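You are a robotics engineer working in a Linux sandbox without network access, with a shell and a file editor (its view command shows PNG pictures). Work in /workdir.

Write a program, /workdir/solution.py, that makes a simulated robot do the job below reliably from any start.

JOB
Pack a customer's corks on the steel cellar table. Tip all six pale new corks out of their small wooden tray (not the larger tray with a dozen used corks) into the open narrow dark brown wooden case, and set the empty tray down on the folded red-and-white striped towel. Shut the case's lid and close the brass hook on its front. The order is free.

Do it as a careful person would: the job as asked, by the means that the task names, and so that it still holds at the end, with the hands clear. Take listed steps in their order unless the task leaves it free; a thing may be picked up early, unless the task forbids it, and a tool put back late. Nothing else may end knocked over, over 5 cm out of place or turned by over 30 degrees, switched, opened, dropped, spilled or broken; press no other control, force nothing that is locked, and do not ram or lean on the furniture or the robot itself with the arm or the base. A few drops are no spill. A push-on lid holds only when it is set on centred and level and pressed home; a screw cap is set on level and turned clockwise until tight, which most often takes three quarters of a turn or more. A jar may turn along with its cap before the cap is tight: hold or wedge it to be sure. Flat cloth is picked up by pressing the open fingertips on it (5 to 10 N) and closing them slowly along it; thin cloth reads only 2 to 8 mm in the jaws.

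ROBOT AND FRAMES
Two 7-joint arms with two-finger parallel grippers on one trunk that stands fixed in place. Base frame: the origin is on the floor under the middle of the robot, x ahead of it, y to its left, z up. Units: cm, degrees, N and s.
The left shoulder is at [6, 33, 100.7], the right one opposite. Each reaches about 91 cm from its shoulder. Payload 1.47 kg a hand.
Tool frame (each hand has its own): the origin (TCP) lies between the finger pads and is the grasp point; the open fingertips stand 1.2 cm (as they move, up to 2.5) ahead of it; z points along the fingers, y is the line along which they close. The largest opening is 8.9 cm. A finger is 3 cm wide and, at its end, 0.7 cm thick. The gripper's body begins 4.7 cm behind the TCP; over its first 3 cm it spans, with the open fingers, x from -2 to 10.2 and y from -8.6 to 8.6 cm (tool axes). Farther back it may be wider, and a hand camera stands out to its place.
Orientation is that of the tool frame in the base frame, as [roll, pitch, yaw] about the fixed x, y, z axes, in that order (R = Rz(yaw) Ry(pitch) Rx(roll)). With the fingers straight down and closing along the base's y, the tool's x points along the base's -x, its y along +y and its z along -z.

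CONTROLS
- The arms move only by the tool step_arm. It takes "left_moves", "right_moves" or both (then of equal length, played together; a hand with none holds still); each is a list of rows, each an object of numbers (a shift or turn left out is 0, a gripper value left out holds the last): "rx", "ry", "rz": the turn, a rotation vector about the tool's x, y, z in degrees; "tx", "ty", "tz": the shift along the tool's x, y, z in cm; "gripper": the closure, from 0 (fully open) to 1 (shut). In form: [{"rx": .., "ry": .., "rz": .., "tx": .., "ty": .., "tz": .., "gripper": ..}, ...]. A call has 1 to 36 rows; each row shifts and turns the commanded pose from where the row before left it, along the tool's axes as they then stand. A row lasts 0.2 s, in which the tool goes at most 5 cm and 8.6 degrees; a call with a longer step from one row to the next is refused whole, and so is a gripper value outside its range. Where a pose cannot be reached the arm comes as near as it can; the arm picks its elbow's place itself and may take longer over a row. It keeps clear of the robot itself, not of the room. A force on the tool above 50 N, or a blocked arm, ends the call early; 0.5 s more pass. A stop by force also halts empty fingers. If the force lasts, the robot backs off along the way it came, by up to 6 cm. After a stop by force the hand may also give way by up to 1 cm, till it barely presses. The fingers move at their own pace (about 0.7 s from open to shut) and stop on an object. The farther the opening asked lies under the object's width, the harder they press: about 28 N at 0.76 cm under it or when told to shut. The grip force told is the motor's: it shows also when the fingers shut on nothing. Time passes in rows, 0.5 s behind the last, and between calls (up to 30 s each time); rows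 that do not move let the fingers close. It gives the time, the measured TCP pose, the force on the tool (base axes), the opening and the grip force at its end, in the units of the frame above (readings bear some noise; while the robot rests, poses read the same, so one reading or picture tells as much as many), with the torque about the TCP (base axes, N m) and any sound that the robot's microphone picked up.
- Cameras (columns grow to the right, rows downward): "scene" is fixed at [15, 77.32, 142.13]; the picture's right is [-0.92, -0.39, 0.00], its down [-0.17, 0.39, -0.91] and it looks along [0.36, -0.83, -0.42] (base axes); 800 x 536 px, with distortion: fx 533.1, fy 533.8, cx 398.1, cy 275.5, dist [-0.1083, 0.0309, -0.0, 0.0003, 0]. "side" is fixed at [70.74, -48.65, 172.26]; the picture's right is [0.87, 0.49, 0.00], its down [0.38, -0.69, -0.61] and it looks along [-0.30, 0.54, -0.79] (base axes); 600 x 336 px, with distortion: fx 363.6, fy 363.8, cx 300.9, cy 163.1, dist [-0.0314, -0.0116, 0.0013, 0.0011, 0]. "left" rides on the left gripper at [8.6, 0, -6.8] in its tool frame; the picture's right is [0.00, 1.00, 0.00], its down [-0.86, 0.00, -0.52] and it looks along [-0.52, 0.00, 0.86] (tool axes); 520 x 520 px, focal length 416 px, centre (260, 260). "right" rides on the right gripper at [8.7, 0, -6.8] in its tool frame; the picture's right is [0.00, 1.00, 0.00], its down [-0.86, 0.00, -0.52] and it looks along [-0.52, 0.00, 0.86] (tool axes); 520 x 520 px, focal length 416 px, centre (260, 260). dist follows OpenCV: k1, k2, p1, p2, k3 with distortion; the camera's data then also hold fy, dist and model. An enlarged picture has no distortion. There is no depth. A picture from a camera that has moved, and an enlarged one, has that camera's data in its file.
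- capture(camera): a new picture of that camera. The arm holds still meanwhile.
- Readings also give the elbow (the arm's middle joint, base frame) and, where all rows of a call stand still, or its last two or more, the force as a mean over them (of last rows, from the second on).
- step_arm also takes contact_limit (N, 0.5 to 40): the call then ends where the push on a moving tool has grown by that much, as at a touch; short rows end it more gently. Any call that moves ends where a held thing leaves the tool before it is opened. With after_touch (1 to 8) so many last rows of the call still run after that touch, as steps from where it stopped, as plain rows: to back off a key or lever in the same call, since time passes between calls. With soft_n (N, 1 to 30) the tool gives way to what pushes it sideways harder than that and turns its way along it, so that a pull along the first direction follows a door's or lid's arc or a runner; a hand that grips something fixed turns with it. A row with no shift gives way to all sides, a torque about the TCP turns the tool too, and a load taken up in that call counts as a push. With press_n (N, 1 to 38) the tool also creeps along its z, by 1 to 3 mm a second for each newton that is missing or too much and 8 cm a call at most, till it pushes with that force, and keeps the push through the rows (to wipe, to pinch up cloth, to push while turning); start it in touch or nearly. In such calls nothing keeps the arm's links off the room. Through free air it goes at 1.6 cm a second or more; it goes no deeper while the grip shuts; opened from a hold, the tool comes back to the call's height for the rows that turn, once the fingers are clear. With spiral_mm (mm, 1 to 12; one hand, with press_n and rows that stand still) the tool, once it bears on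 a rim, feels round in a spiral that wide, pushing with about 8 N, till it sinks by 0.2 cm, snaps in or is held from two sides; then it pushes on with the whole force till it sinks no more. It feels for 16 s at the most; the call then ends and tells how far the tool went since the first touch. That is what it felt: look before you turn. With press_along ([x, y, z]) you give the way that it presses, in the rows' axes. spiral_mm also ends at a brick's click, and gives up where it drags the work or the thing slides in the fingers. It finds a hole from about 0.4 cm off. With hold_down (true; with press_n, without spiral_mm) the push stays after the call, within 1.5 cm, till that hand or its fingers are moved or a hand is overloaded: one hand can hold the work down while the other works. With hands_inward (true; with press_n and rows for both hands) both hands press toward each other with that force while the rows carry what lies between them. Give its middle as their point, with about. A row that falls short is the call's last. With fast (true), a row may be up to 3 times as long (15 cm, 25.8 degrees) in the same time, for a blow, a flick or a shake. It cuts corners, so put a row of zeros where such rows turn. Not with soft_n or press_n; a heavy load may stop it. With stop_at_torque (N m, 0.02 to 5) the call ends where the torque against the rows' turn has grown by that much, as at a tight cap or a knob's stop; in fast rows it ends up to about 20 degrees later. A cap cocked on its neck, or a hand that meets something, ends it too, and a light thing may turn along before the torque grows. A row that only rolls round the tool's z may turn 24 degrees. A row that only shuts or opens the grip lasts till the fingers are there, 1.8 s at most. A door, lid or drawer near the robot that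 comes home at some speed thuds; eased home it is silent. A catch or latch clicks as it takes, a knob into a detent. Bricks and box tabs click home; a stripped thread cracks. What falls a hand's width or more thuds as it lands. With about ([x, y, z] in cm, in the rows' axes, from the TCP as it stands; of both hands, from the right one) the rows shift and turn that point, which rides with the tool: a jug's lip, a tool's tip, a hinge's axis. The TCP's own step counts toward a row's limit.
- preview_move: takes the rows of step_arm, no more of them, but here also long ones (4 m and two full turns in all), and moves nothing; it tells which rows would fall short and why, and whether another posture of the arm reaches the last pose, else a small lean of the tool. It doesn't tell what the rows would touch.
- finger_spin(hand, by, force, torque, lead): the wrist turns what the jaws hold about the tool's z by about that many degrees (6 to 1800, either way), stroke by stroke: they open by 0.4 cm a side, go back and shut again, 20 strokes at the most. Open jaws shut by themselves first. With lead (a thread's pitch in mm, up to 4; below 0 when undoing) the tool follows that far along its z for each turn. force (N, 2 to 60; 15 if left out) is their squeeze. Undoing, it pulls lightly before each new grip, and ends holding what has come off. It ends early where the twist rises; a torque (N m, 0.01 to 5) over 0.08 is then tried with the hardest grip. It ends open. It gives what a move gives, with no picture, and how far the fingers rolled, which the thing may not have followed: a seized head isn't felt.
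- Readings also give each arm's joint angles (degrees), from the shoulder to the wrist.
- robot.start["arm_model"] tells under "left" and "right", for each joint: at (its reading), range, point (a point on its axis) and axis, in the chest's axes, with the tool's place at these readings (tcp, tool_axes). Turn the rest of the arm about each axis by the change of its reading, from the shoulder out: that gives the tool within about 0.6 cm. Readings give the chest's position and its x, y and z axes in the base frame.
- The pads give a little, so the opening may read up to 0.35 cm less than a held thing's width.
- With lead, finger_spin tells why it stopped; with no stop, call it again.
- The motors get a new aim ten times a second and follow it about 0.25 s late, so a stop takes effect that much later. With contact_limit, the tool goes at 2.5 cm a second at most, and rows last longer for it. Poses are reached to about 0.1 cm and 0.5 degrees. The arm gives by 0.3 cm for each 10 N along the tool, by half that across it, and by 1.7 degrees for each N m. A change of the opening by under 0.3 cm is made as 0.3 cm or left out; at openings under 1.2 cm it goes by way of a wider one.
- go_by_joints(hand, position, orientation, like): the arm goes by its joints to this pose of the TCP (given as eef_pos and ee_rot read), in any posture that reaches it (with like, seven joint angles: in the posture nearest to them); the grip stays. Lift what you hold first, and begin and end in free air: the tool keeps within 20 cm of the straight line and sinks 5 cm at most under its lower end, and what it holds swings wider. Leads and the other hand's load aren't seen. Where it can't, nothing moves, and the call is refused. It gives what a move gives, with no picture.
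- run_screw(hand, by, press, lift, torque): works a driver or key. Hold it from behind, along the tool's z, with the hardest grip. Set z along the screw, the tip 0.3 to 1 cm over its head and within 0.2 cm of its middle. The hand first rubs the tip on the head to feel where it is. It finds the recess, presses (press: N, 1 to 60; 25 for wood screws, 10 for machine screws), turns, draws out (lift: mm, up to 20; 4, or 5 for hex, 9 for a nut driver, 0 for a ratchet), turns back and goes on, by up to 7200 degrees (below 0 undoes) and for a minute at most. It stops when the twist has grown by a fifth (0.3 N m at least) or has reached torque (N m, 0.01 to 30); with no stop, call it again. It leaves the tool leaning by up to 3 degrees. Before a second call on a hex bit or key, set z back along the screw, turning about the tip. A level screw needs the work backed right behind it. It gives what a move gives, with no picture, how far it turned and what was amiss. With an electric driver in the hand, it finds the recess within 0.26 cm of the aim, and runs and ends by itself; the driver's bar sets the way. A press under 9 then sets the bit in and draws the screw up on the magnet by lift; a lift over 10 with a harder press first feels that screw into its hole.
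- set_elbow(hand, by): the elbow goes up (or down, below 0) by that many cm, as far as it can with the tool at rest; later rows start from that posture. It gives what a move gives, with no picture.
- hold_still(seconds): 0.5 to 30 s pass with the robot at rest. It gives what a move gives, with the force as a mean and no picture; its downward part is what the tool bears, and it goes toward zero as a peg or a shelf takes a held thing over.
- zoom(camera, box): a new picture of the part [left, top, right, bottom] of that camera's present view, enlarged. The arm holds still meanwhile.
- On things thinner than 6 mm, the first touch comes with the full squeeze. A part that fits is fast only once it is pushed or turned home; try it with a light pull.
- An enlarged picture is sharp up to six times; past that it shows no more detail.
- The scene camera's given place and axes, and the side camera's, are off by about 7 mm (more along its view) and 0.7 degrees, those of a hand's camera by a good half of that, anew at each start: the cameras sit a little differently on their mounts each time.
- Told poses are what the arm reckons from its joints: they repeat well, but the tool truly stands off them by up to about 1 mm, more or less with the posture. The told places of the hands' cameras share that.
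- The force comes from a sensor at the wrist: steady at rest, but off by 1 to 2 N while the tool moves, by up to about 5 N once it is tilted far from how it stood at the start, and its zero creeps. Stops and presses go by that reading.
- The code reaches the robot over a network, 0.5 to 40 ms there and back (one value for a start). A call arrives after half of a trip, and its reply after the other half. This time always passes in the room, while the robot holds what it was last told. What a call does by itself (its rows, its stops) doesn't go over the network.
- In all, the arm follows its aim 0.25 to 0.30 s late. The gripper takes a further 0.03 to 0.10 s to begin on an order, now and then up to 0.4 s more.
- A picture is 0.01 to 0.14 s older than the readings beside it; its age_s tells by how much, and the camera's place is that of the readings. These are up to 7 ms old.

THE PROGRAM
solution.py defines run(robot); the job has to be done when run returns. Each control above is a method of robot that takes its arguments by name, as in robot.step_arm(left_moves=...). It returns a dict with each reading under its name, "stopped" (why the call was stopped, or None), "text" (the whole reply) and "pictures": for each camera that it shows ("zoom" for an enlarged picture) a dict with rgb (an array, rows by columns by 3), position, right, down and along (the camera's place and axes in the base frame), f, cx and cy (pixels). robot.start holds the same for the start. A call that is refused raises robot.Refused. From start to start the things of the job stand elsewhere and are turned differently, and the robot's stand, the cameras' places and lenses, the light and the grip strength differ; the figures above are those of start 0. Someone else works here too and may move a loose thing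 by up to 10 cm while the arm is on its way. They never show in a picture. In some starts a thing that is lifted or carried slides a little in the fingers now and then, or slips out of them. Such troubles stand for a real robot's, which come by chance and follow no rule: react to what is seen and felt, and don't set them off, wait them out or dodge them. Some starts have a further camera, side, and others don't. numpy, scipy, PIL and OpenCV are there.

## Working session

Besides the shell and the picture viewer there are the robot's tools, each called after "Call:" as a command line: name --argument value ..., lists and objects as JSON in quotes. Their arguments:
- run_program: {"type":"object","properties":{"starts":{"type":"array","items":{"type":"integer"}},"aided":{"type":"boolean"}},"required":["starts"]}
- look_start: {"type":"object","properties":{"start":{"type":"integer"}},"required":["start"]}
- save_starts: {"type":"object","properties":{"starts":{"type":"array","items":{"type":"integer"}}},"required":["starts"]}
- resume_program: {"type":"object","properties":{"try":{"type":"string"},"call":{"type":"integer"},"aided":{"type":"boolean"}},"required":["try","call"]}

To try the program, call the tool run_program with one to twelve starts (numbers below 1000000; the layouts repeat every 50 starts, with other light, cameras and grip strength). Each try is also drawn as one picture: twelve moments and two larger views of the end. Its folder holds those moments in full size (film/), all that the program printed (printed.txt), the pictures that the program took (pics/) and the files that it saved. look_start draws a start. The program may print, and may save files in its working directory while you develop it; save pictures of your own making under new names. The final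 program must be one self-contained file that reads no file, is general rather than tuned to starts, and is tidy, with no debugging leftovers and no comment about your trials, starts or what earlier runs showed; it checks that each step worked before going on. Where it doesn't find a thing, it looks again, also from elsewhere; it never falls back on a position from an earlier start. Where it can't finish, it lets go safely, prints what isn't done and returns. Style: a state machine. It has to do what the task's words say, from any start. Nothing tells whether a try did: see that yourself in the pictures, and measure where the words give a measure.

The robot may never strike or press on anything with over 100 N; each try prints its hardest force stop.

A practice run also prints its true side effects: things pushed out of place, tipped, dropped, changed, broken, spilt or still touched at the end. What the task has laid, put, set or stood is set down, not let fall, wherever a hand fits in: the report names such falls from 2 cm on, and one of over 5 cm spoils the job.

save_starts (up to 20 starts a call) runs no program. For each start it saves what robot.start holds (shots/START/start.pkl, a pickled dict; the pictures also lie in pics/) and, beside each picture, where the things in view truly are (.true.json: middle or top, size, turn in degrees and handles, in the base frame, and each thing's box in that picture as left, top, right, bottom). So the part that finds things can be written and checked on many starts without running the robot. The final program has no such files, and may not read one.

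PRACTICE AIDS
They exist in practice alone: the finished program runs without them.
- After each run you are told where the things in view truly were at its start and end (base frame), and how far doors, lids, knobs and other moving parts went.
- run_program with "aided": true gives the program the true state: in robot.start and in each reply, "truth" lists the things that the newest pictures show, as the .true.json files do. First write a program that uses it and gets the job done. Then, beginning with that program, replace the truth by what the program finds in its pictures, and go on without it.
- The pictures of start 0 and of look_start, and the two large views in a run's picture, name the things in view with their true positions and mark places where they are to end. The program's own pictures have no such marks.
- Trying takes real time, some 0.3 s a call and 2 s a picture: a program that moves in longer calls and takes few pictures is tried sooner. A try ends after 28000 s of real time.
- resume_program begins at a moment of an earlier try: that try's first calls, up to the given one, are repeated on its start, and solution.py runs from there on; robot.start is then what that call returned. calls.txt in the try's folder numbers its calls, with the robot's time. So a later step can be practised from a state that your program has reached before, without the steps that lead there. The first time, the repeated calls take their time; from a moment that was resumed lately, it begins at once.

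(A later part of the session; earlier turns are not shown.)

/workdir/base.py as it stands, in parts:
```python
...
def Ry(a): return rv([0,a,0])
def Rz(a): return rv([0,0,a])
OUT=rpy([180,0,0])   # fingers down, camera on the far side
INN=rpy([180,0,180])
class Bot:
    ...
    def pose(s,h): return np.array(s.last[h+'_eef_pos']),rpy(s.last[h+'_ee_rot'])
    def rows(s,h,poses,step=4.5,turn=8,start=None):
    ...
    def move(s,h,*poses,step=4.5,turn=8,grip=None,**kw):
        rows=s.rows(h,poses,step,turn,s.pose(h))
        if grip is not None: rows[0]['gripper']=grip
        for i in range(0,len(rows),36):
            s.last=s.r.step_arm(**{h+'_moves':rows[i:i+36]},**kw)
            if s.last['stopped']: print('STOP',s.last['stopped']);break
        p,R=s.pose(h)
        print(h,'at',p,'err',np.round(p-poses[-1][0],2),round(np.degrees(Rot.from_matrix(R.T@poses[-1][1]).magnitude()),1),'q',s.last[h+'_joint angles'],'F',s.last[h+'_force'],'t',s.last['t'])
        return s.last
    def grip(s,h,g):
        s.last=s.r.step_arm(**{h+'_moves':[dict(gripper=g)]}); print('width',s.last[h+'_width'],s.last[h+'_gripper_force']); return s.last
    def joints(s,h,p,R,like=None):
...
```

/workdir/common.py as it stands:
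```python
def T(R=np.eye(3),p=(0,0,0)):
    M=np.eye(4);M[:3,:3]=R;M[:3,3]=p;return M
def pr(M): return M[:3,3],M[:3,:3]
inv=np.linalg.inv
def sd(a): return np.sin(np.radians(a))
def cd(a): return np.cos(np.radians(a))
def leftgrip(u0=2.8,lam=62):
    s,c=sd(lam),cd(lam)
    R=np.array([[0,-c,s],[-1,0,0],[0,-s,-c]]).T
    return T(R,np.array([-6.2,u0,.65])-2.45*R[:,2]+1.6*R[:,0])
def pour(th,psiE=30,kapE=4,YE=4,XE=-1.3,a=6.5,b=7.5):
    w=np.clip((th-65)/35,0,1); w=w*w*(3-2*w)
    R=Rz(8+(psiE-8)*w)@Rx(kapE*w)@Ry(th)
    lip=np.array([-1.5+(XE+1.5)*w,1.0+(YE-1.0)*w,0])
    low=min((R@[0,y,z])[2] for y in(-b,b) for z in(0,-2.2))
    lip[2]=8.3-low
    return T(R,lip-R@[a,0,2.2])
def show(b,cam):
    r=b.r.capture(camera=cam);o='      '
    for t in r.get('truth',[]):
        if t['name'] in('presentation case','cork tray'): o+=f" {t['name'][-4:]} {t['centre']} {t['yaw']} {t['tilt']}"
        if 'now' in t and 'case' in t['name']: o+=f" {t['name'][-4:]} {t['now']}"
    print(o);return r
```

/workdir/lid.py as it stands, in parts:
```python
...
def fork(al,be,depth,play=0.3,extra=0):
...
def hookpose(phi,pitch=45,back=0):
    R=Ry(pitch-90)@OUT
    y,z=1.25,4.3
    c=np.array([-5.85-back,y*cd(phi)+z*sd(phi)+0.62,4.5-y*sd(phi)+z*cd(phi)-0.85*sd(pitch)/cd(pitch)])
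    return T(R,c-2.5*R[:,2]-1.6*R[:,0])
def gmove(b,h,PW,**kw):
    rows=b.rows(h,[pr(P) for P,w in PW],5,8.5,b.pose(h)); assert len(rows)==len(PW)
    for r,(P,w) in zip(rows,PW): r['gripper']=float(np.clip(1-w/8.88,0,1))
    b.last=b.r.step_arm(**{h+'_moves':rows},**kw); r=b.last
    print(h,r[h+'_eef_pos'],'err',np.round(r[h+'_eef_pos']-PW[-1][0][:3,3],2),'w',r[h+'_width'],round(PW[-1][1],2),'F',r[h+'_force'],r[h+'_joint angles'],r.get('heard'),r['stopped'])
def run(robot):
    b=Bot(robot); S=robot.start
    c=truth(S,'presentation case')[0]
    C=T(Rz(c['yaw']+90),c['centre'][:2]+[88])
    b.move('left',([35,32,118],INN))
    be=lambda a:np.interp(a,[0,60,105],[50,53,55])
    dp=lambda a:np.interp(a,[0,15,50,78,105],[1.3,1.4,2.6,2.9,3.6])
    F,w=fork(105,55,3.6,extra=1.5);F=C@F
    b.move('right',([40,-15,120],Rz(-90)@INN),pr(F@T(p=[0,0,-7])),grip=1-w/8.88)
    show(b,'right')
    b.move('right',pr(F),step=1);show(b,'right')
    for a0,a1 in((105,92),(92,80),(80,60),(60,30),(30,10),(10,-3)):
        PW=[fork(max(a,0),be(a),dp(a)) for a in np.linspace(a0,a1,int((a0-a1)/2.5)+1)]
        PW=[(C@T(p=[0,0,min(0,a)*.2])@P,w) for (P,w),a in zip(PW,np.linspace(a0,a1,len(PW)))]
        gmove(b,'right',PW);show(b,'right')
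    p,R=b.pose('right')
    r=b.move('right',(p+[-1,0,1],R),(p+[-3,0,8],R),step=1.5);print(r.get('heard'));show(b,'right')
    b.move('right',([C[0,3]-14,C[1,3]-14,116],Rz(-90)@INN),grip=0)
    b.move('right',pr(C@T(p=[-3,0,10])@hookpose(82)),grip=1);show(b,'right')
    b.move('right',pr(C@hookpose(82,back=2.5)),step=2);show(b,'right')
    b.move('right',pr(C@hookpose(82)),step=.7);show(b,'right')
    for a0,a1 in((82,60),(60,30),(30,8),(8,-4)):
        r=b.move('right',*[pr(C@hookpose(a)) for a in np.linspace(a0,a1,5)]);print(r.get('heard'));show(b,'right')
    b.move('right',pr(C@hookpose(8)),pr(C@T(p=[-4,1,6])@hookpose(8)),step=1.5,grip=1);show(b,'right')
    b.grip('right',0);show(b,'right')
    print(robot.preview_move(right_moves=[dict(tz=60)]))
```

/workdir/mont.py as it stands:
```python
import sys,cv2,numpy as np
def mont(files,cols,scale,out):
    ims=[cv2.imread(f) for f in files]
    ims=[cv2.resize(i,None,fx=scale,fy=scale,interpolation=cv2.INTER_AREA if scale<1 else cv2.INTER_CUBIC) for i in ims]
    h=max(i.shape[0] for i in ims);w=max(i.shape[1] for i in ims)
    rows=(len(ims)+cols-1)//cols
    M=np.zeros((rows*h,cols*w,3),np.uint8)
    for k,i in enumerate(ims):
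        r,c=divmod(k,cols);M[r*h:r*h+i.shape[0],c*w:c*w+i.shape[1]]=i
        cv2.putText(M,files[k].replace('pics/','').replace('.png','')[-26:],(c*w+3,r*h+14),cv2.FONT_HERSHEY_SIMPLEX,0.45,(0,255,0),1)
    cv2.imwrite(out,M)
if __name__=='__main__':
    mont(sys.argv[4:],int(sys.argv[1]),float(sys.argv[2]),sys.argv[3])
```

```bash
cd /workdir; head -n -1 runs/008_start8/printed.txt | sed 's/tray \[[^]]*\] [^ ]* [^ ]* //' | paste - - | sed 's/  */ /g' | cut -c1-230; P=runs/008_start8/pics; python3 mont.py 6 0.5 v/a.png $(ls $P/*.png | grep -v 000_)
```

```text
left at [ 34.98 32.03 118.03] err [-0.02 0.03 0.03] 0.2 q [22.4, -32.4, -12.5, 109.9, -6.6, 101.8, -169.5] F [0.2, -0.3, 0.2] t 1.8	right at [ 50.33 -14.52 109.95] err [ 0.02 -0.02 0.04] 0.2 q [48.8, -23.0, -17.6, 128.6, -33.5, 46
 case [45.4, -7.0, 91.7] -90.0 0 lid 105.0 hook 70.0	right at [ 54.39 -14.57 104.11] err [ 0.07 -0.07 -0.07] 0.2 q [46.9, -13.5, -21.3, 130.0, -34.5, 34.8, -41.4] F [-0.9, -0.6, 0.5] t 7.9
 case [45.4, -7.0, 91.7] -90.0 0 lid 105.0 hook 70.0	right [51.68, -14.48, 106.41] err [-0.04 0.02 -0.01] w 4.84 4.8 F [-0.6, -0.4, 0.2] [46.8, -20.0, -18.6, 132.4, -35.6, 38.8, -40.2] None None
 case [45.4, -7.0, 91.7] -90.0 0 lid 93.9 hook 70.0	right [49.24, -14.44, 107.27] err [-0.02 0.06 0.05] w 3.53 3.53 F [-0.2, -0.4, 0.0] [46.3, -24.5, -15.4, 134.7, -37.1, 42.2, -37.4] None None
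 case [45.4, -7.0, 91.7] -90.0 0 lid 81.7 hook 70.0	right [45.25, -14.5, 106.64] err [-0. 0. -0.08] w 2.23 2.33 F [-0.7, 0.0, -0.5] [47.3, -31.7, -13.0, 141.0, -39.2, 44.5, -33.3] None None
 case [45.4, -7.0, 91.7] -90.0 0 lid 57.7 hook 70.0	right [40.47, -14.46, 103.69] err [0.01 0.04 0.03] w 2.23 2.31 F [-0.8, -0.5, -0.3] [45.8, -39.5, -7.1, 151.4, -42.4, 44.0, -26.0] None None
 case [45.4, -7.0, 91.7] -90.0 0 lid 27.6 hook 70.0	right [38.49, -14.51, 100.23] err [-0.03 -0.01 0.03] w 2.57 2.69 F [-1.0, 0.0, 0.0] [44.1, -41.7, -5.1, 158.4, -45.3, 39.5, -20.6] None None
 case [45.4, -7.0, 91.7] -90.0 0 lid 7.8 hook 70.0	right [38.37, -14.45, 97.81] err [0.02 0.05 0.23] w 3.32 3.27 F [-1.7, -1.1, 4.7] [42.7, -39.6, -4.4, 161.1, -50.7, 35.5, -15.1] thud None
 case [45.4, -7.0, 91.7] -90.0 0 lid -0.0 hook 70.0	right at [ 35.39 -14.52 105.52] err [ 0.02 -0.07 -0.29] 0.4 q [49.2, -49.9, -1.6, 154.6, -38.8, 52.8, -24.4] F [-0.3, -0.2, 0.2] t 23.3
None	 case [45.4, -7.0, 91.7] -90.0 0 lid -0.0 hook 70.0
right at [ 31.48 -20.93 116.08] err [0.08 0.07 0.08] 0.4 q [56.8, -37.4, -18.3, 115.3, -11.3, 100.1, -50.1] F [-0.2, 0.0, 0.1] t 25.2	right at [ 33.66 -2.01 101.6 ] err [ 0.01 -0.06 -0.05] 0.6 q [14.4, -37.8, 44.4, 147.6, -19.4, 3
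 case [45.4, -7.0, 91.7] -90.0 0 lid -0.0 hook 70.0	right at [34.14 -1.93 91.58] err [-0.01 0.02 -0.07] 0.3 q [-2.5, -33.2, 62.7, 154.8, -28.1, 20.4, 86.9] F [-0.5, -0.2, 0.3] t 29.9
 case [45.4, -7.0, 91.7] -90.0 0 lid -0.0 hook 70.0	right at [36.61 -1.91 91.74] err [-0.04 0.04 0.09] 0.2 q [-9.8, -31.6, 65.4, 152.8, -31.1, 17.6, 86.6] F [-1.0, -0.4, 0.0] t 31.3
 case [45.4, -7.0, 91.7] -90.0 0 lid -0.0 hook 70.0	right at [36.61 -2.02 93.27] err [-0.04 0.01 -0.08] 0.2 q [-5.2, -31.4, 60.7, 152.2, -29.3, 20.4, 83.3] F [-1.8, -0.3, -0.4] t 32.9
None	 case [45.4, -7.0, 91.7] -90.0 0 lid -0.0 hook 60.6
right at [36.73 -3.13 95.44] err [0.08 0.02 0.05] 0.1 q [1.5, -33.2, 52.8, 153.0, -26.6, 22.8, 78.0] F [-1.2, 0.5, 0.5] t 34.5	None
 case [45.4, -7.0, 91.7] -90.0 0 lid -0.0 hook 26.6	right at [36.68 -4.64 96.42] err [ 0.03 -0.1 0.05] 0.2 q [5.7, -35.4, 47.6, 154.9, -24.9, 23.6, 74.5] F [-0.6, -0.4, 0.6] t 36.0
None	 case [45.4, -7.0, 91.7] -90.0 0 lid -0.0 hook 2.0
right at [36.6 -5.33 96.69] err [-0.05 0.1 0.03] 0.5 q [7.1, -36.6, 45.7, 156.0, -24.1, 23.7, 73.7] F [-1.2, 1.2, 0.7] t 37.6	None
 case [45.4, -7.4, 91.7] -89.0 0 lid -0.0 hook -0.0	right at [ 32.62 -3.6 102.27] err [-0.03 -0.06 -0.1 ] 0.2 q [18.5, -42.3, 40.9, 150.7, -17.1, 38.2, 68.4] F [-0.7, -0.5, 0.4] t 39.4
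 case [45.4, -7.4, 91.7] -89.0 0 lid -0.0 hook 0.0	width 8.87 0.0
 case [45.4, -7.4, 91.7] -89.0 0 lid -0.0 hook 0.0	
```

View /workdir/v/a.png

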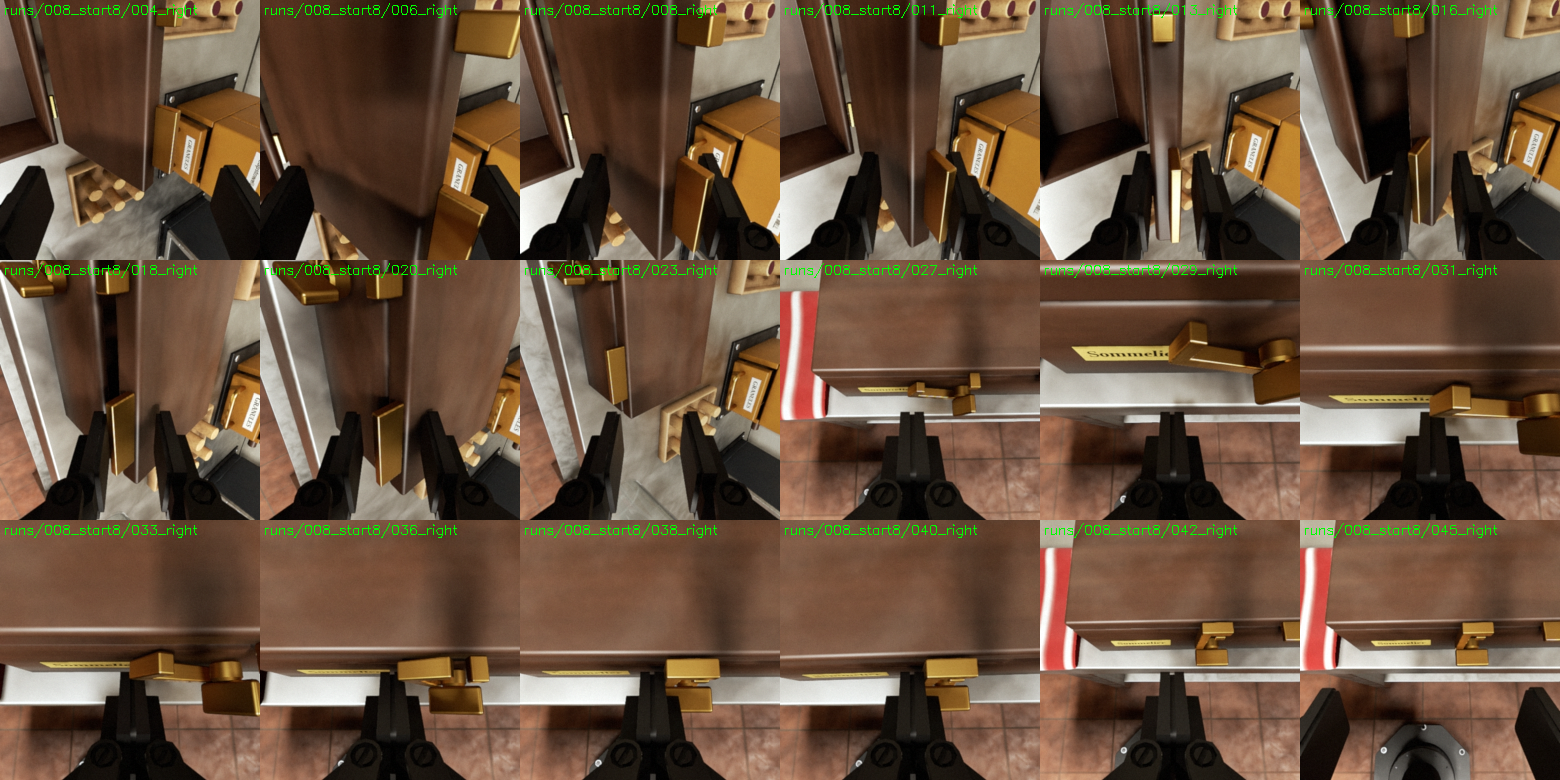

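```bash
cd /workdir; python3 - <<'E'
s=open('lid.py').read()
open('lidfn.py','w').write(s[:s.index('def run(robot)')].replace("y,z=1.25,4.3","y,z=1.6,4.3").replace("    print(h,r[h+'_eef_pos']","    if r.get('heard') or r['stopped'] or np.abs(r[h+'_force']).max()>3: print(h,r[h+'_eef_pos']"))
s=open('base.py').read()
s=s.replace("        print(h,'at',p","        if np.linalg.norm(p-poses[-1][0])>.5 or s.last.get('heard') or s.last['stopped']: print(s.last.get('heard'),h,'at',p").replace("print('width',s.last[h+'_width'],s.last[h+'_gripper_force']); ","")
open('base2.py','w').write(s)
E
cat > proto2.py <<'E'
import pickle
LOG=[];PREV={}
def note(b,tag,cam):
    r=b.r.capture(camera=cam)
    pic=dict(r['pictures'][cam]); pic['jpg']=cv2.imencode('.png',pic.pop('rgb'))[1]
    LOG.append(dict(tag=tag,cam=cam,pic=pic,truth=r['truth'],read={k:v for k,v in r.items() if k not in('pictures','truth','text')}))
    o=''
    for t in r['truth']:
        n=t['name']
        if n in('presentation case','folded tea towel') or (n=='cork tray' and b.holder is None):
            v=np.r_[t['centre'],t['yaw']/5,t['tilt']/5]
            if n in PREV and np.abs(v-PREV[n]).max()>0.25: o+=f" {n[-5:]} MOVED {t['centre']} {t['yaw']} {t['tilt']}"
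            PREV[n]=v
        if n=='cork tray' and b.holder:
            h,G=b.holder; M=T(*b.pose(h)[::-1])@inv(G); d=inv(M)@np.r_[t['centre'],1]-[0,0,1.1,1]
            tl=np.degrees(np.arccos(np.clip(M[2,2],-1,1)))
            if np.abs(d).max()>0.35 or abs(tl-t['tilt'])>2.5: o+=f" inhand {np.round(d[:3],1)} tilt {t['tilt']} vs {tl:.0f} w {r[h+'_width']}"
    if o: print(tag,r['t'],o)
    for t in r['truth']: b.T[t['name']]=t
    return r
def run(robot):
    try: go(robot)
    finally: pickle.dump(dict(start={k:v for k,v in robot.start.items() if k!='pictures'},log=LOG),open('log.pkl','wb'))
def go(robot):
    b=Bot(robot); b.T={}; b.holder=None
    up=lambda M,d:T(p=[0,0,d])@M
    note(b,'start','right');note(b,'start','left')
    getC=lambda:T(Rz(b.T['presentation case']['yaw']+90),b.T['presentation case']['centre'][:2]+[88])
    C=getC();w=b.T['folded tea towel']
    b.move('left',([C[0,3]-17,C[1,3]+17,119],INN),grip=0.5);note(b,'survey','left')
    def plan():
        t=b.T['cork tray']
        y=(t['yaw']+45)%90-45; short=round((t['yaw']-y)/90)%2==0
        if short: return T(Rz(y-90),t['centre'][:2]+[88]),T(INN,[0,-7.2,3.2]),90-y,short
        return T(Rz(y+180),t['centre'][:2]+[88]),T(Rz(90)@INN,[6.2,0,3.2]),-180-y,short
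    H,GR,turn,short=plan()
    b.move('right',pr(up(H@GR@T(p=[0,3,0]),22)));note(b,'above','right')
    for k in range(3):
        H,GR,turn,short=plan();G=H@GR
        b.move('right',pr(up(G@T(p=[0,3,0]),13)),grip=0.82);note(b,'near','right')
        H,GR,turn,short=plan();G=H@GR
        b.move('right',pr(up(G,5)),step=3);note(b,'close','right')
        if np.allclose(plan()[0],H,atol=.2):break
    b.move('right',pr(G),step=1,contact_limit=5)
    b.grip('right',1); b.holder=('right',GR);note(b,'gripped','right')
    b.move('right',pr(up(G,2)),step=0.7);note(b,'lift2','right')
    b.move('right',pr(up(G,10.5)),step=1.5);note(b,'lift10','right')
    C=getC()
    H2=T(np.eye(3),[min(C[0,3]-(3 if short else 5),55),C[1,3],98.5])
    n=36;P=[]
    for i in range(1,n+1):
        s=i/n;s=s*s*(3-2*s)
        p=up(H,10.5)[:3,3].copy()
        sx=min(1,2*s);sy=max(0,1.6*s-.6)
        p[0]+=(H2[0,3]-2-p[0])*sx+2*sy**4;p[1]+=(H2[1,3]-p[1])*sy
        P.append(pr(T(Rz(turn*s)@H[:3,:3],p)@GR))
    b.move('right',*P);note(b,'offered','right')
    GL=leftgrip()
    b.move('left',pr(up(H2@GL@T(p=[0,2.5,-9]),6)),grip=0.82);note(b,'take_far','left')
    b.move('left',pr(H2@GL@T(p=[0,0,-4])),step=2);note(b,'take_near','left')
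    b.move('left',pr(H2@GL),step=1,contact_limit=4)
    b.grip('left',1)
    b.grip('right',0.82);b.holder=('left',GL);note(b,'taken','left')
    b.move('right',pr(up(H2@GR,6)),step=2)
    p,R=b.pose('right')
    if short: b.move('right',(p+[-3,-14,8],Rz(-90)@INN),([C[0,3]-8,C[1,3]-14,116],Rz(35)@Ry(-45)@OUT),grip=0)
    else: b.move('right',(p+[-3,-14,8],R),([C[0,3]-8,C[1,3]-14,116],Rz(35)@Ry(-45)@OUT),grip=0)
    note(b,'watch','right');C=getC()
    b.move('left',pr(C@pour(15)@GL),step=1.2,turn=3);note(b,'pour15','right')
    for lo,hi in((15,45),(45,90),(90,115)):
        b.move('left',*[pr(C@pour(th)@GL) for th in np.arange(lo+2.5,hi+1,2.5)]);note(b,f'pour{hi}','right')
    b.move('left',*[pr(C@pour(th)@GL) for th in np.arange(110,59,-5)],pr(C@T(p=[-6,6,11])@GL));note(b,'poured','right');note(b,'poured','left')
    w=b.T['folded tea towel'];W=T(np.eye(3),w['centre'][:2]+[89.7])
    b.move('left',pr(T(p=[C[0,3]-6,max(W[1,3],C[1,3]+24),99])@GL),pr(up(W,9)@GL),step=2.5);note(b,'over_towel','left')
    w=b.T['folded tea towel'];W=T(np.eye(3),w['centre'][:2]+[89.7])
    b.move('left',pr(up(W,1.5)@GL),step=2);note(b,'low_towel','left')
    b.last=robot.step_arm(left_moves=b.rows('left',[pr(up(W,-1.5)@GL)],.4,8,b.pose('left')),contact_limit=3)
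    b.grip('left',0.8);b.holder=None;PREV.pop('cork tray')
    b.move('left',pr(T(*b.pose('left')[::-1])@T(p=[0,0,-5])),step=1.5)
    p,R=b.pose('left'); b.move('left',(p+[0,0,12],R),grip=0);note(b,'placed','left')
    b.move('right',([C[0,3]-5,C[1,3]-3,114],Rz(15)@Ry(-45)@OUT));r=note(b,'count','right');C=getC()
    print('corks',[np.round((inv(C)@np.r_[t['centre'],1])[:3],1).tolist() for t in r['truth'] if t['name']=='new cork'])
    be=lambda a:np.interp(a,[0,60,105],[50,53,55])
    dp=lambda a:np.interp(a,[0,15,50,78,105],[1.3,1.4,2.6,2.9,3.6])
    F,w=fork(105,55,3.6,extra=1.5);F=C@F
    b.move('right',pr(F@T(p=[0,0,-12])),grip=1-w/8.88);note(b,'lid_near','right');C=getC();F=C@fork(105,55,3.6,extra=1.5)[0]
    b.move('right',pr(F),step=1.5)
    for A in(np.arange(105,12,-3),np.arange(12,-1.1,-.75)):
        PW=[fork(max(a,0),be(a),dp(a)) for a in A]
        gmove(b,'right',[(C@T(p=[0,0,min(0,a)*.2])@P,w) for (P,w),a in zip(PW,A)])
    p,R=b.pose('right')
    b.move('right',(p+[-1.5,0,0.5],R),(p+[-3,0,8],R),step=1.5);note(b,'lid_shut','right')
    b.move('right',pr(C@T(p=[-3,0,16])@hookpose(82)),grip=1);note(b,'hook_far','right');C=getC()
    b.move('right',pr(C@T(p=[0,-1,5])@hookpose(82,back=3)),step=2);note(b,'hook_near','right');C=getC()
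    b.move('right',pr(C@hookpose(82,back=2.5)),pr(C@hookpose(82)),step=1.2)
    b.move('right',*[pr(C@hookpose(a)) for a in np.linspace(80,-3,22)])
    b.move('right',pr(C@hookpose(8)),pr(C@T(p=[-5,-1,5])@hookpose(8)),step=1.5);note(b,'hooked','right')
    b.move('right',pr(C@T(p=[-6,-1,12])@hookpose(8)),grip=0);note(b,'end','right')
    print('lid',b.T['sommelier case lid']['now'],'hook',b.T['sommelier case hook']['now'])
E
cat base2.py common.py lidfn.py proto2.py > solution.py
```

```text
(no output)
```

Call:
run_program --starts '[1,2,7,8]' --aided true

```text
start 1: the program ran to its end; ended at 97 s after 69 calls; force stops 0; side effects: none; picture: runs/009_start1/film.png
truly, at the start (base frame, cm): cork tray middle [65.3, -29.3, 89.1], turned -6.0 degrees; presentation case middle [52.9, -2.0, 91.7], turned -90.0 degrees; new cork middle [60.5, -31.6, 90.8], turned -56.0 degrees; new cork middle [65.0, -32.1, 90.8], turned -3.0 degrees; new cork middle [69.5, -32.5, 90.8], turned 50.0 degrees; new cork middle [61.1, -26.0, 90.8], turned -21.0 degrees; new cork middle [65.6, -26.5, 90.8], turned 75.0 degrees; new cork middle [70.1, -27.0, 90.8], turned -152.0 degrees; folded tea towel middle [52.9, 20.0, 88.8], turned 90.0 degrees; sommelier case lid middle [60.9, -2.0, 100.9], turned to 105.0 degrees (shut 0.0, open 105.0); sommelier case hook middle [46.4, -0.4, 92.6], turned to 70.0 degrees (shut 0.0, open 70.0); measuring jug middle [49.4, -42.9, 95.2], turned -90.0 degrees
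truly, at the end (base frame, cm): cork tray middle [52.9, 20.0, 90.8], turned 90.0 degrees; presentation case middle [52.9, -2.2, 91.7], turned -89.0 degrees; new cork middle [53.2, -8.7, 89.8], turned 118.0 degrees; new cork middle [54.6, -2.0, 89.8], turned 101.0 degrees; new cork middle [55.2, 3.9, 89.8], turned -70.0 degrees; new cork middle [50.4, 0.1, 89.9], turned -140.0 degrees; new cork middle [54.1, 6.1, 89.8], turned 110.0 degrees; new cork middle [52.3, 8.1, 90.2], turned -80.0 degrees; folded tea towel middle [52.9, 20.0, 88.8], turned 90.0 degrees; sommelier case lid middle [52.9, -2.2, 96.3], turned to -0.0 degrees (shut 0.0, open 105.0); sommelier case hook middle [46.4, -1.7, 94.1], turned to 0.0 degrees (shut 0.0, open 70.0); used cork middle [79.4, 16.0, 90.8], turned -22.0 degrees; used cork middle [79.4, 10.0, 90.8], turned -171.0 degrees; used cork middle [85.4, 16.0, 90.8], turned -12.0 degrees; used cork middle [79.4, 4.0, 90.8], turned -95.0 degrees; used cork middle [79.4, -2.0, 90.8], turned -48.0 degrees
truly, parts that move: sommelier case lid turns from 0 (shut) to 105 (open) degrees: 105 at the start, -0 to 105 on the way, -0 at the end; sommelier case hook turns from 0 (shut) to 70 (open) degrees: 70 at the start, -0 to 70 on the way, 0 at the end; cork mill front roller turns from 0 (shut) to 360 (open) degrees: 0 at the start, 0 to 0 on the way, 0 at the end; cork mill rear roller turns from 0 (shut) to 360 (open) degrees: 0 at the start, 0 to 0 on the way, 0 at the end; cork mill drawer slides from 0 (shut) to 120 (open) mm: 0 at the start, 0 to 0 on the way, 0 at the end; cork mill crank turns from 0 (shut) to 360 (open) degrees: 0 at the start, 0 to 0 on the way, 0 at the end
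thud, thud left at [ 42.65   2.08 107.63] err [0.02 0.06 0.08] 0.4 q [32.5, -5.8, -18.7, 126.4, 72.0, 78.0, -70.5] F [-1.5, -0.1, -2.8] t 41.4
thud left at [ 55.31   8.09 108.11] err [-0.02 -0.02 -0.06] 0.1 q [24.9, 14.5, -26.7, 120.9, 102.8, 97.3, -18.9] F [-2.7, 0.3, -2.9] t 48.4
corks [[0.2, -6.5, 1.8], [1.7, 0.1, 1.8], [2.3, 6.1, 1.8], [-2.5, 2.3, 1.9], [1.3, 8.2, 1.8], [-0.5, 10.2, 2.2]]
right [45.86, -9.51, 98.0] err [ 0.01 -0.01 -0.03] w 3.23 3.27 F [-0.9, 1.5, -1.1] [38.9, -18.4, -3.3, 145.2, -52.9, 29.2, -12.5] thud None
lid -0.0 hook 0.0

start 2: the program crashed; ended at 9 s after 13 calls; force stops 0; side effects: none; picture: runs/009_start2/film.png
truly, at the start (base frame, cm): cork tray middle [65.3, -27.1, 89.1], turned 102.0 degrees; presentation case middle [53.4, -2.0, 91.7], turned -90.0 degrees; new cork middle [69.0, -30.9, 90.8], turned 52.0 degrees; new cork middle [68.0, -26.5, 90.8], turned 105.0 degrees; new cork middle [67.1, -22.1, 90.8], turned 158.0 degrees; new cork middle [63.5, -32.1, 90.8], turned 87.0 degrees; new cork middle [62.6, -27.7, 90.8], turned -176.0 degrees; new cork middle [61.6, -23.3, 90.8], turned -43.0 degrees; folded tea towel middle [53.4, 20.0, 88.8], turned 90.0 degrees; sommelier case lid middle [61.4, -2.1, 100.9], turned to 105.0 degrees (shut 0.0, open 105.0); sommelier case hook middle [46.9, -0.4, 92.6], turned to 70.0 degrees (shut 0.0, open 70.0); measuring jug middle [49.9, -43.0, 95.2], turned -90.0 degrees
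truly, at the end (base frame, cm): cork tray middle [65.3, -27.1, 89.1], turned 102.0 degrees; presentation case middle [53.4, -2.0, 91.7], turned -90.0 degrees; new cork middle [69.0, -30.9, 90.8], turned 52.0 degrees; new cork middle [68.0, -26.5, 90.8], turned 105.0 degrees; new cork middle [67.1, -22.1, 90.8], turned 158.0 degrees; new cork middle [63.5, -32.1, 90.8], turned 87.0 degrees; new cork middle [62.6, -27.7, 90.8], turned -176.0 degrees; new cork middle [61.6, -23.3, 90.8], turned -43.0 degrees; folded tea towel middle [53.4, 20.0, 88.8], turned 90.0 degrees; sommelier case lid middle [61.4, -2.1, 100.9], turned to 105.0 degrees (shut 0.0, open 105.0); sommelier case hook middle [46.9, -0.4, 92.6], turned to 70.0 degrees (shut 0.0, open 70.0); measuring jug middle [49.9, -43.0, 95.2], turned -90.0 degrees; cork mill drawer middle [86.0, -27.0, 92.2], slid to 0.0 (shut 0.0, open 12.0); cork mill crank middle [90.5, -38.2, 97.3], turned to 0.0 degrees (shut 0.0, open 360.0); cellar sample bottle middle [49.9, -60.0, 103.0], turned 90.0 degrees; used cork middle [79.9, -2.0, 90.8], turned -48.0 degrees
truly, parts that move: sommelier case lid turns from 0 (shut) to 105 (open) degrees: 105 at the start, 105 to 105 on the way, 105 at the end; sommelier case hook turns from 0 (shut) to 70 (open) degrees: 70 at the start, 70 to 70 on the way, 70 at the end; cork mill rear roller turns from 0 (shut) to 360 (open) degrees: 0 at the start, 0 to 0 on the way, 0 at the end; cork mill drawer slides from 0 (shut) to 120 (open) mm: 0 at the start, 0 to 0 on the way, 0 at the end; cork mill crank turns from 0 (shut) to 360 (open) degrees: 0 at the start, 0 to 0 on the way, 0 at the end
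STOP stopped in row 3 (right hand): the force on the tool changed by as much as was asked; the commanded pose now lies on the row's line, as far along as the tool got
None right at [ 59.28 -28.41  94.63] err [ 0.04 -0.02  3.43] 0.2 q [53.0, 21.3, -55.1, 103.3, 19.1, 65.3, -110.1] F [-0.2, -0.3, 0.8] t 8.0
Traceback (most recent call last):
  File "solution.py", line 109, in run
    try: go(robot)
         ~~^^^^^^^
  File "solution.py", line 132, in go
    b.grip('right',1); b.holder=('right',GR);note(b,'gripped','right')
                                             ~~~~^^^^^^^^^^^^^^^^^^^^^
  File "solution.py", line 104, in note
    if np.abs(d).max()>0.35 or abs(tl-t['tilt'])>2.5: o+=f" inhand {np.round(d[:3],1)} tilt {t['tilt']} vs {tl:.0f} w {r[h+'_width']}"
                                                                                                                       ~^^^^^^^^^^^^
KeyError: 'right_width'

start 7: the program ran to its end; ended at 102 s after 69 calls; force stops 0; side effects: none; picture: runs/009_start7/film.png
truly, at the start (base frame, cm): cork tray middle [63.6, -19.8, 89.1], turned 174.0 degrees; presentation case middle [71.3, 3.0, 91.7], turned -90.0 degrees; new cork middle [68.4, -17.5, 90.8], turned 124.0 degrees; new cork middle [63.9, -17.0, 90.8], turned 176.0 degrees; new cork middle [59.4, -16.5, 90.8], turned -131.0 degrees; new cork middle [67.8, -23.1, 90.8], turned 159.0 degrees; new cork middle [63.3, -22.6, 90.8], turned -105.0 degrees; new cork middle [58.8, -22.1, 90.8], turned 28.0 degrees; folded tea towel middle [71.3, 25.0, 88.8], turned 90.0 degrees; sommelier case lid middle [79.3, 3.0, 100.9], turned to 105.0 degrees (shut 0.0, open 105.0); sommelier case hook middle [64.8, 4.7, 92.6], turned to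 70.0 degrees (shut 0.0, open 70.0)
truly, at the end (base frame, cm): cork tray middle [71.3, 24.9, 90.8], turned -91.0 degrees; presentation case middle [71.3, 2.9, 91.7], turned -90.0 degrees; new cork middle [72.1, 13.5, 89.9], turned 91.0 degrees; new cork middle [72.6, 10.2, 89.8], turned -61.0 degrees; new cork middle [74.4, 1.9, 91.1], turned -179.0 degrees; new cork middle [74.7, 8.7, 90.9], turned -112.0 degrees; new cork middle [73.8, 6.4, 89.8], turned 87.0 degrees; new cork middle [72.0, 3.5, 89.8], turned -79.0 degrees; folded tea towel middle [71.3, 25.0, 88.8], turned 90.0 degrees; sommelier case lid middle [71.2, 2.8, 96.3], turned to -0.0 degrees (shut 0.0, open 105.0); sommelier case hook middle [64.8, 3.3, 94.1], turned to 0.0 degrees (shut 0.0, open 70.0); used cork middle [97.8, 21.0, 90.8], turned -22.0 degrees; used cork middle [97.8, 15.0, 90.8], turned -171.0 degrees; used cork middle [103.8, 21.0, 90.8], turned -12.0 degrees; used cork middle [97.8, 9.0, 90.8], turned -95.0 degrees; used cork middle [97.8, 3.0, 90.8], turned -48.0 degrees
truly, parts that move: sommelier case lid turns from 0 (shut) to 105 (open) degrees: 105 at the start, -0 to 105 on the way, -0 at the end; sommelier case hook turns from 0 (shut) to 70 (open) degrees: 70 at the start, -0 to 70 on the way, 0 at the end; cork mill front roller turns from 0 (shut) to 360 (open) degrees: 0 at the start, 0 to 0 on the way, 0 at the end; cork mill drawer slides from 0 (shut) to 120 (open) mm: 0 at the start, 0 to 0 on the way, 0 at the end; cork mill rear roller turns from 0 (shut) to 360 (open) degrees: 0 at the start, 0 to 0 on the way, 0 at the end
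thud left at [ 61.02   6.98 107.48] err [-0.01 -0.04 -0.07] 0.1 q [14.5, 29.1, -16.0, 83.2, 74.7, 96.5, -66.6] F [-0.3, -0.7, -1.8] t 44.5
thud left at [ 73.69  13.11 108.18] err [-0.04 -0.    0.01] 0.2 q [0.5, 47.5, -8.1, 69.8, 102.2, 96.7, -2.2] F [-1.1, -0.9, -1.6] t 51.3
corks [[0.9, 10.6, 1.9], [1.3, 7.3, 1.8], [3.1, -1.0, 3.1], [3.5, 5.8, 2.9], [2.5, 3.5, 1.8], [0.7, 0.6, 1.8]]
right [64.3, -4.5, 98.07] err [0.05 0.   0.04] w 3.18 3.27 F [0.2, 0.1, -0.2] [41.6, 15.3, -14.2, 109.9, -38.0, 23.8, -30.2] thud None
lid -0.0 hook 0.0

start 8: the program crashed; ended at 31 s after 27 calls; force stops 0; side effects: cork tray is still touched; picture: runs/009_start8/film.png
truly, at the start (base frame, cm): cork tray middle [59.8, -35.7, 89.1], turned -2.0 degrees; presentation case middle [45.4, -7.0, 91.7], turned -90.0 degrees; new cork middle [55.2, -38.3, 90.8], turned -52.0 degrees; new cork middle [59.7, -38.5, 90.8], turned 1.0 degrees; new cork middle [64.2, -38.6, 90.8], turned 54.0 degrees; new cork middle [55.4, -32.7, 90.8], turned -17.0 degrees; new cork middle [59.9, -32.9, 90.8], turned 80.0 degrees; new cork middle [64.4, -33.0, 90.8], turned -147.0 degrees; folded tea towel middle [45.4, 15.0, 88.8], turned 90.0 degrees; sommelier case lid middle [53.4, -7.1, 100.9], turned to 105.0 degrees (shut 0.0, open 105.0); sommelier case hook middle [38.9, -5.4, 92.6], turned to 70.0 degrees (shut 0.0, open 70.0); measuring jug middle [41.9, -47.9, 95.2], turned -90.0 degrees
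truly, at the end (base frame, cm): cork tray middle [42.3, -7.0, 99.2], turned 90.0 degrees; presentation case middle [45.4, -7.0, 91.7], turned -90.0 degrees; new cork middle [45.1, -11.5, 100.9], turned 40.0 degrees; new cork middle [45.1, -7.0, 100.9], turned 92.0 degrees; new cork middle [45.2, -2.5, 100.8], turned 145.0 degrees; new cork middle [39.5, -11.5, 101.0], turned 75.0 degrees; new cork middle [39.5, -6.9, 101.0], turned 171.0 degrees; new cork middle [39.6, -2.4, 100.9], turned -56.0 degrees; folded tea towel middle [45.4, 15.0, 88.8], turned 90.0 degrees; sommelier case lid middle [53.4, -7.1, 100.9], turned to 105.0 degrees (shut 0.0, open 105.0); sommelier case hook middle [38.9, -5.4, 92.6], turned to 70.0 degrees (shut 0.0, open 70.0); used cork middle [71.9, -7.0, 90.8], turned -48.0 degrees; used cork middle [71.9, -1.0, 90.8], turned -95.0 degrees; measuring jug middle [38.8, -49.6, 95.2], turned -85.0 degrees; used cork middle [71.9, 5.0, 90.8], turned -171.0 degrees; used cork middle [77.9, -7.0, 90.8], turned -79.0 degrees
truly, parts that move: sommelier case lid turns from 0 (shut) to 105 (open) degrees: 105 at the start, 105 to 105 on the way, 105 at the end; sommelier case hook turns from 0 (shut) to 70 (open) degrees: 70 at the start, 70 to 70 on the way, 70 at the end; cork mill front roller turns from 0 (shut) to 360 (open) degrees: 0 at the start, 0 to 0 on the way, 0 at the end; cork mill rear roller turns from 0 (shut) to 360 (open) degrees: 0 at the start, 0 to 0 on the way, 0 at the end; cork mill drawer slides from 0 (shut) to 120 (open) mm: 0 at the start, 0 to 0 on the way, 0 at the end; cork mill crank turns from 0 (shut) to 360 (open) degrees: 0 at the start, 0 to 0 on the way, 0 at the end
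Traceback (most recent call last):
  File "solution.py", line 109, in run
    try: go(robot)
         ~~^^^^^^^
  File "solution.py", line 150, in go
    b.grip('right',0.82);b.holder=('left',GL);note(b,'taken','left')
                                              ~~~~^^^^^^^^^^^^^^^^^^
  File "solution.py", line 104, in note
    if np.abs(d).max()>0.35 or abs(tl-t['tilt'])>2.5: o+=f" inhand {np.round(d[:3],1)} tilt {t['tilt']} vs {tl:.0f} w {r[h+'_width']}"
                                                                                                                       ~^^^^^^^^^^^^
KeyError: 'left_width'
```

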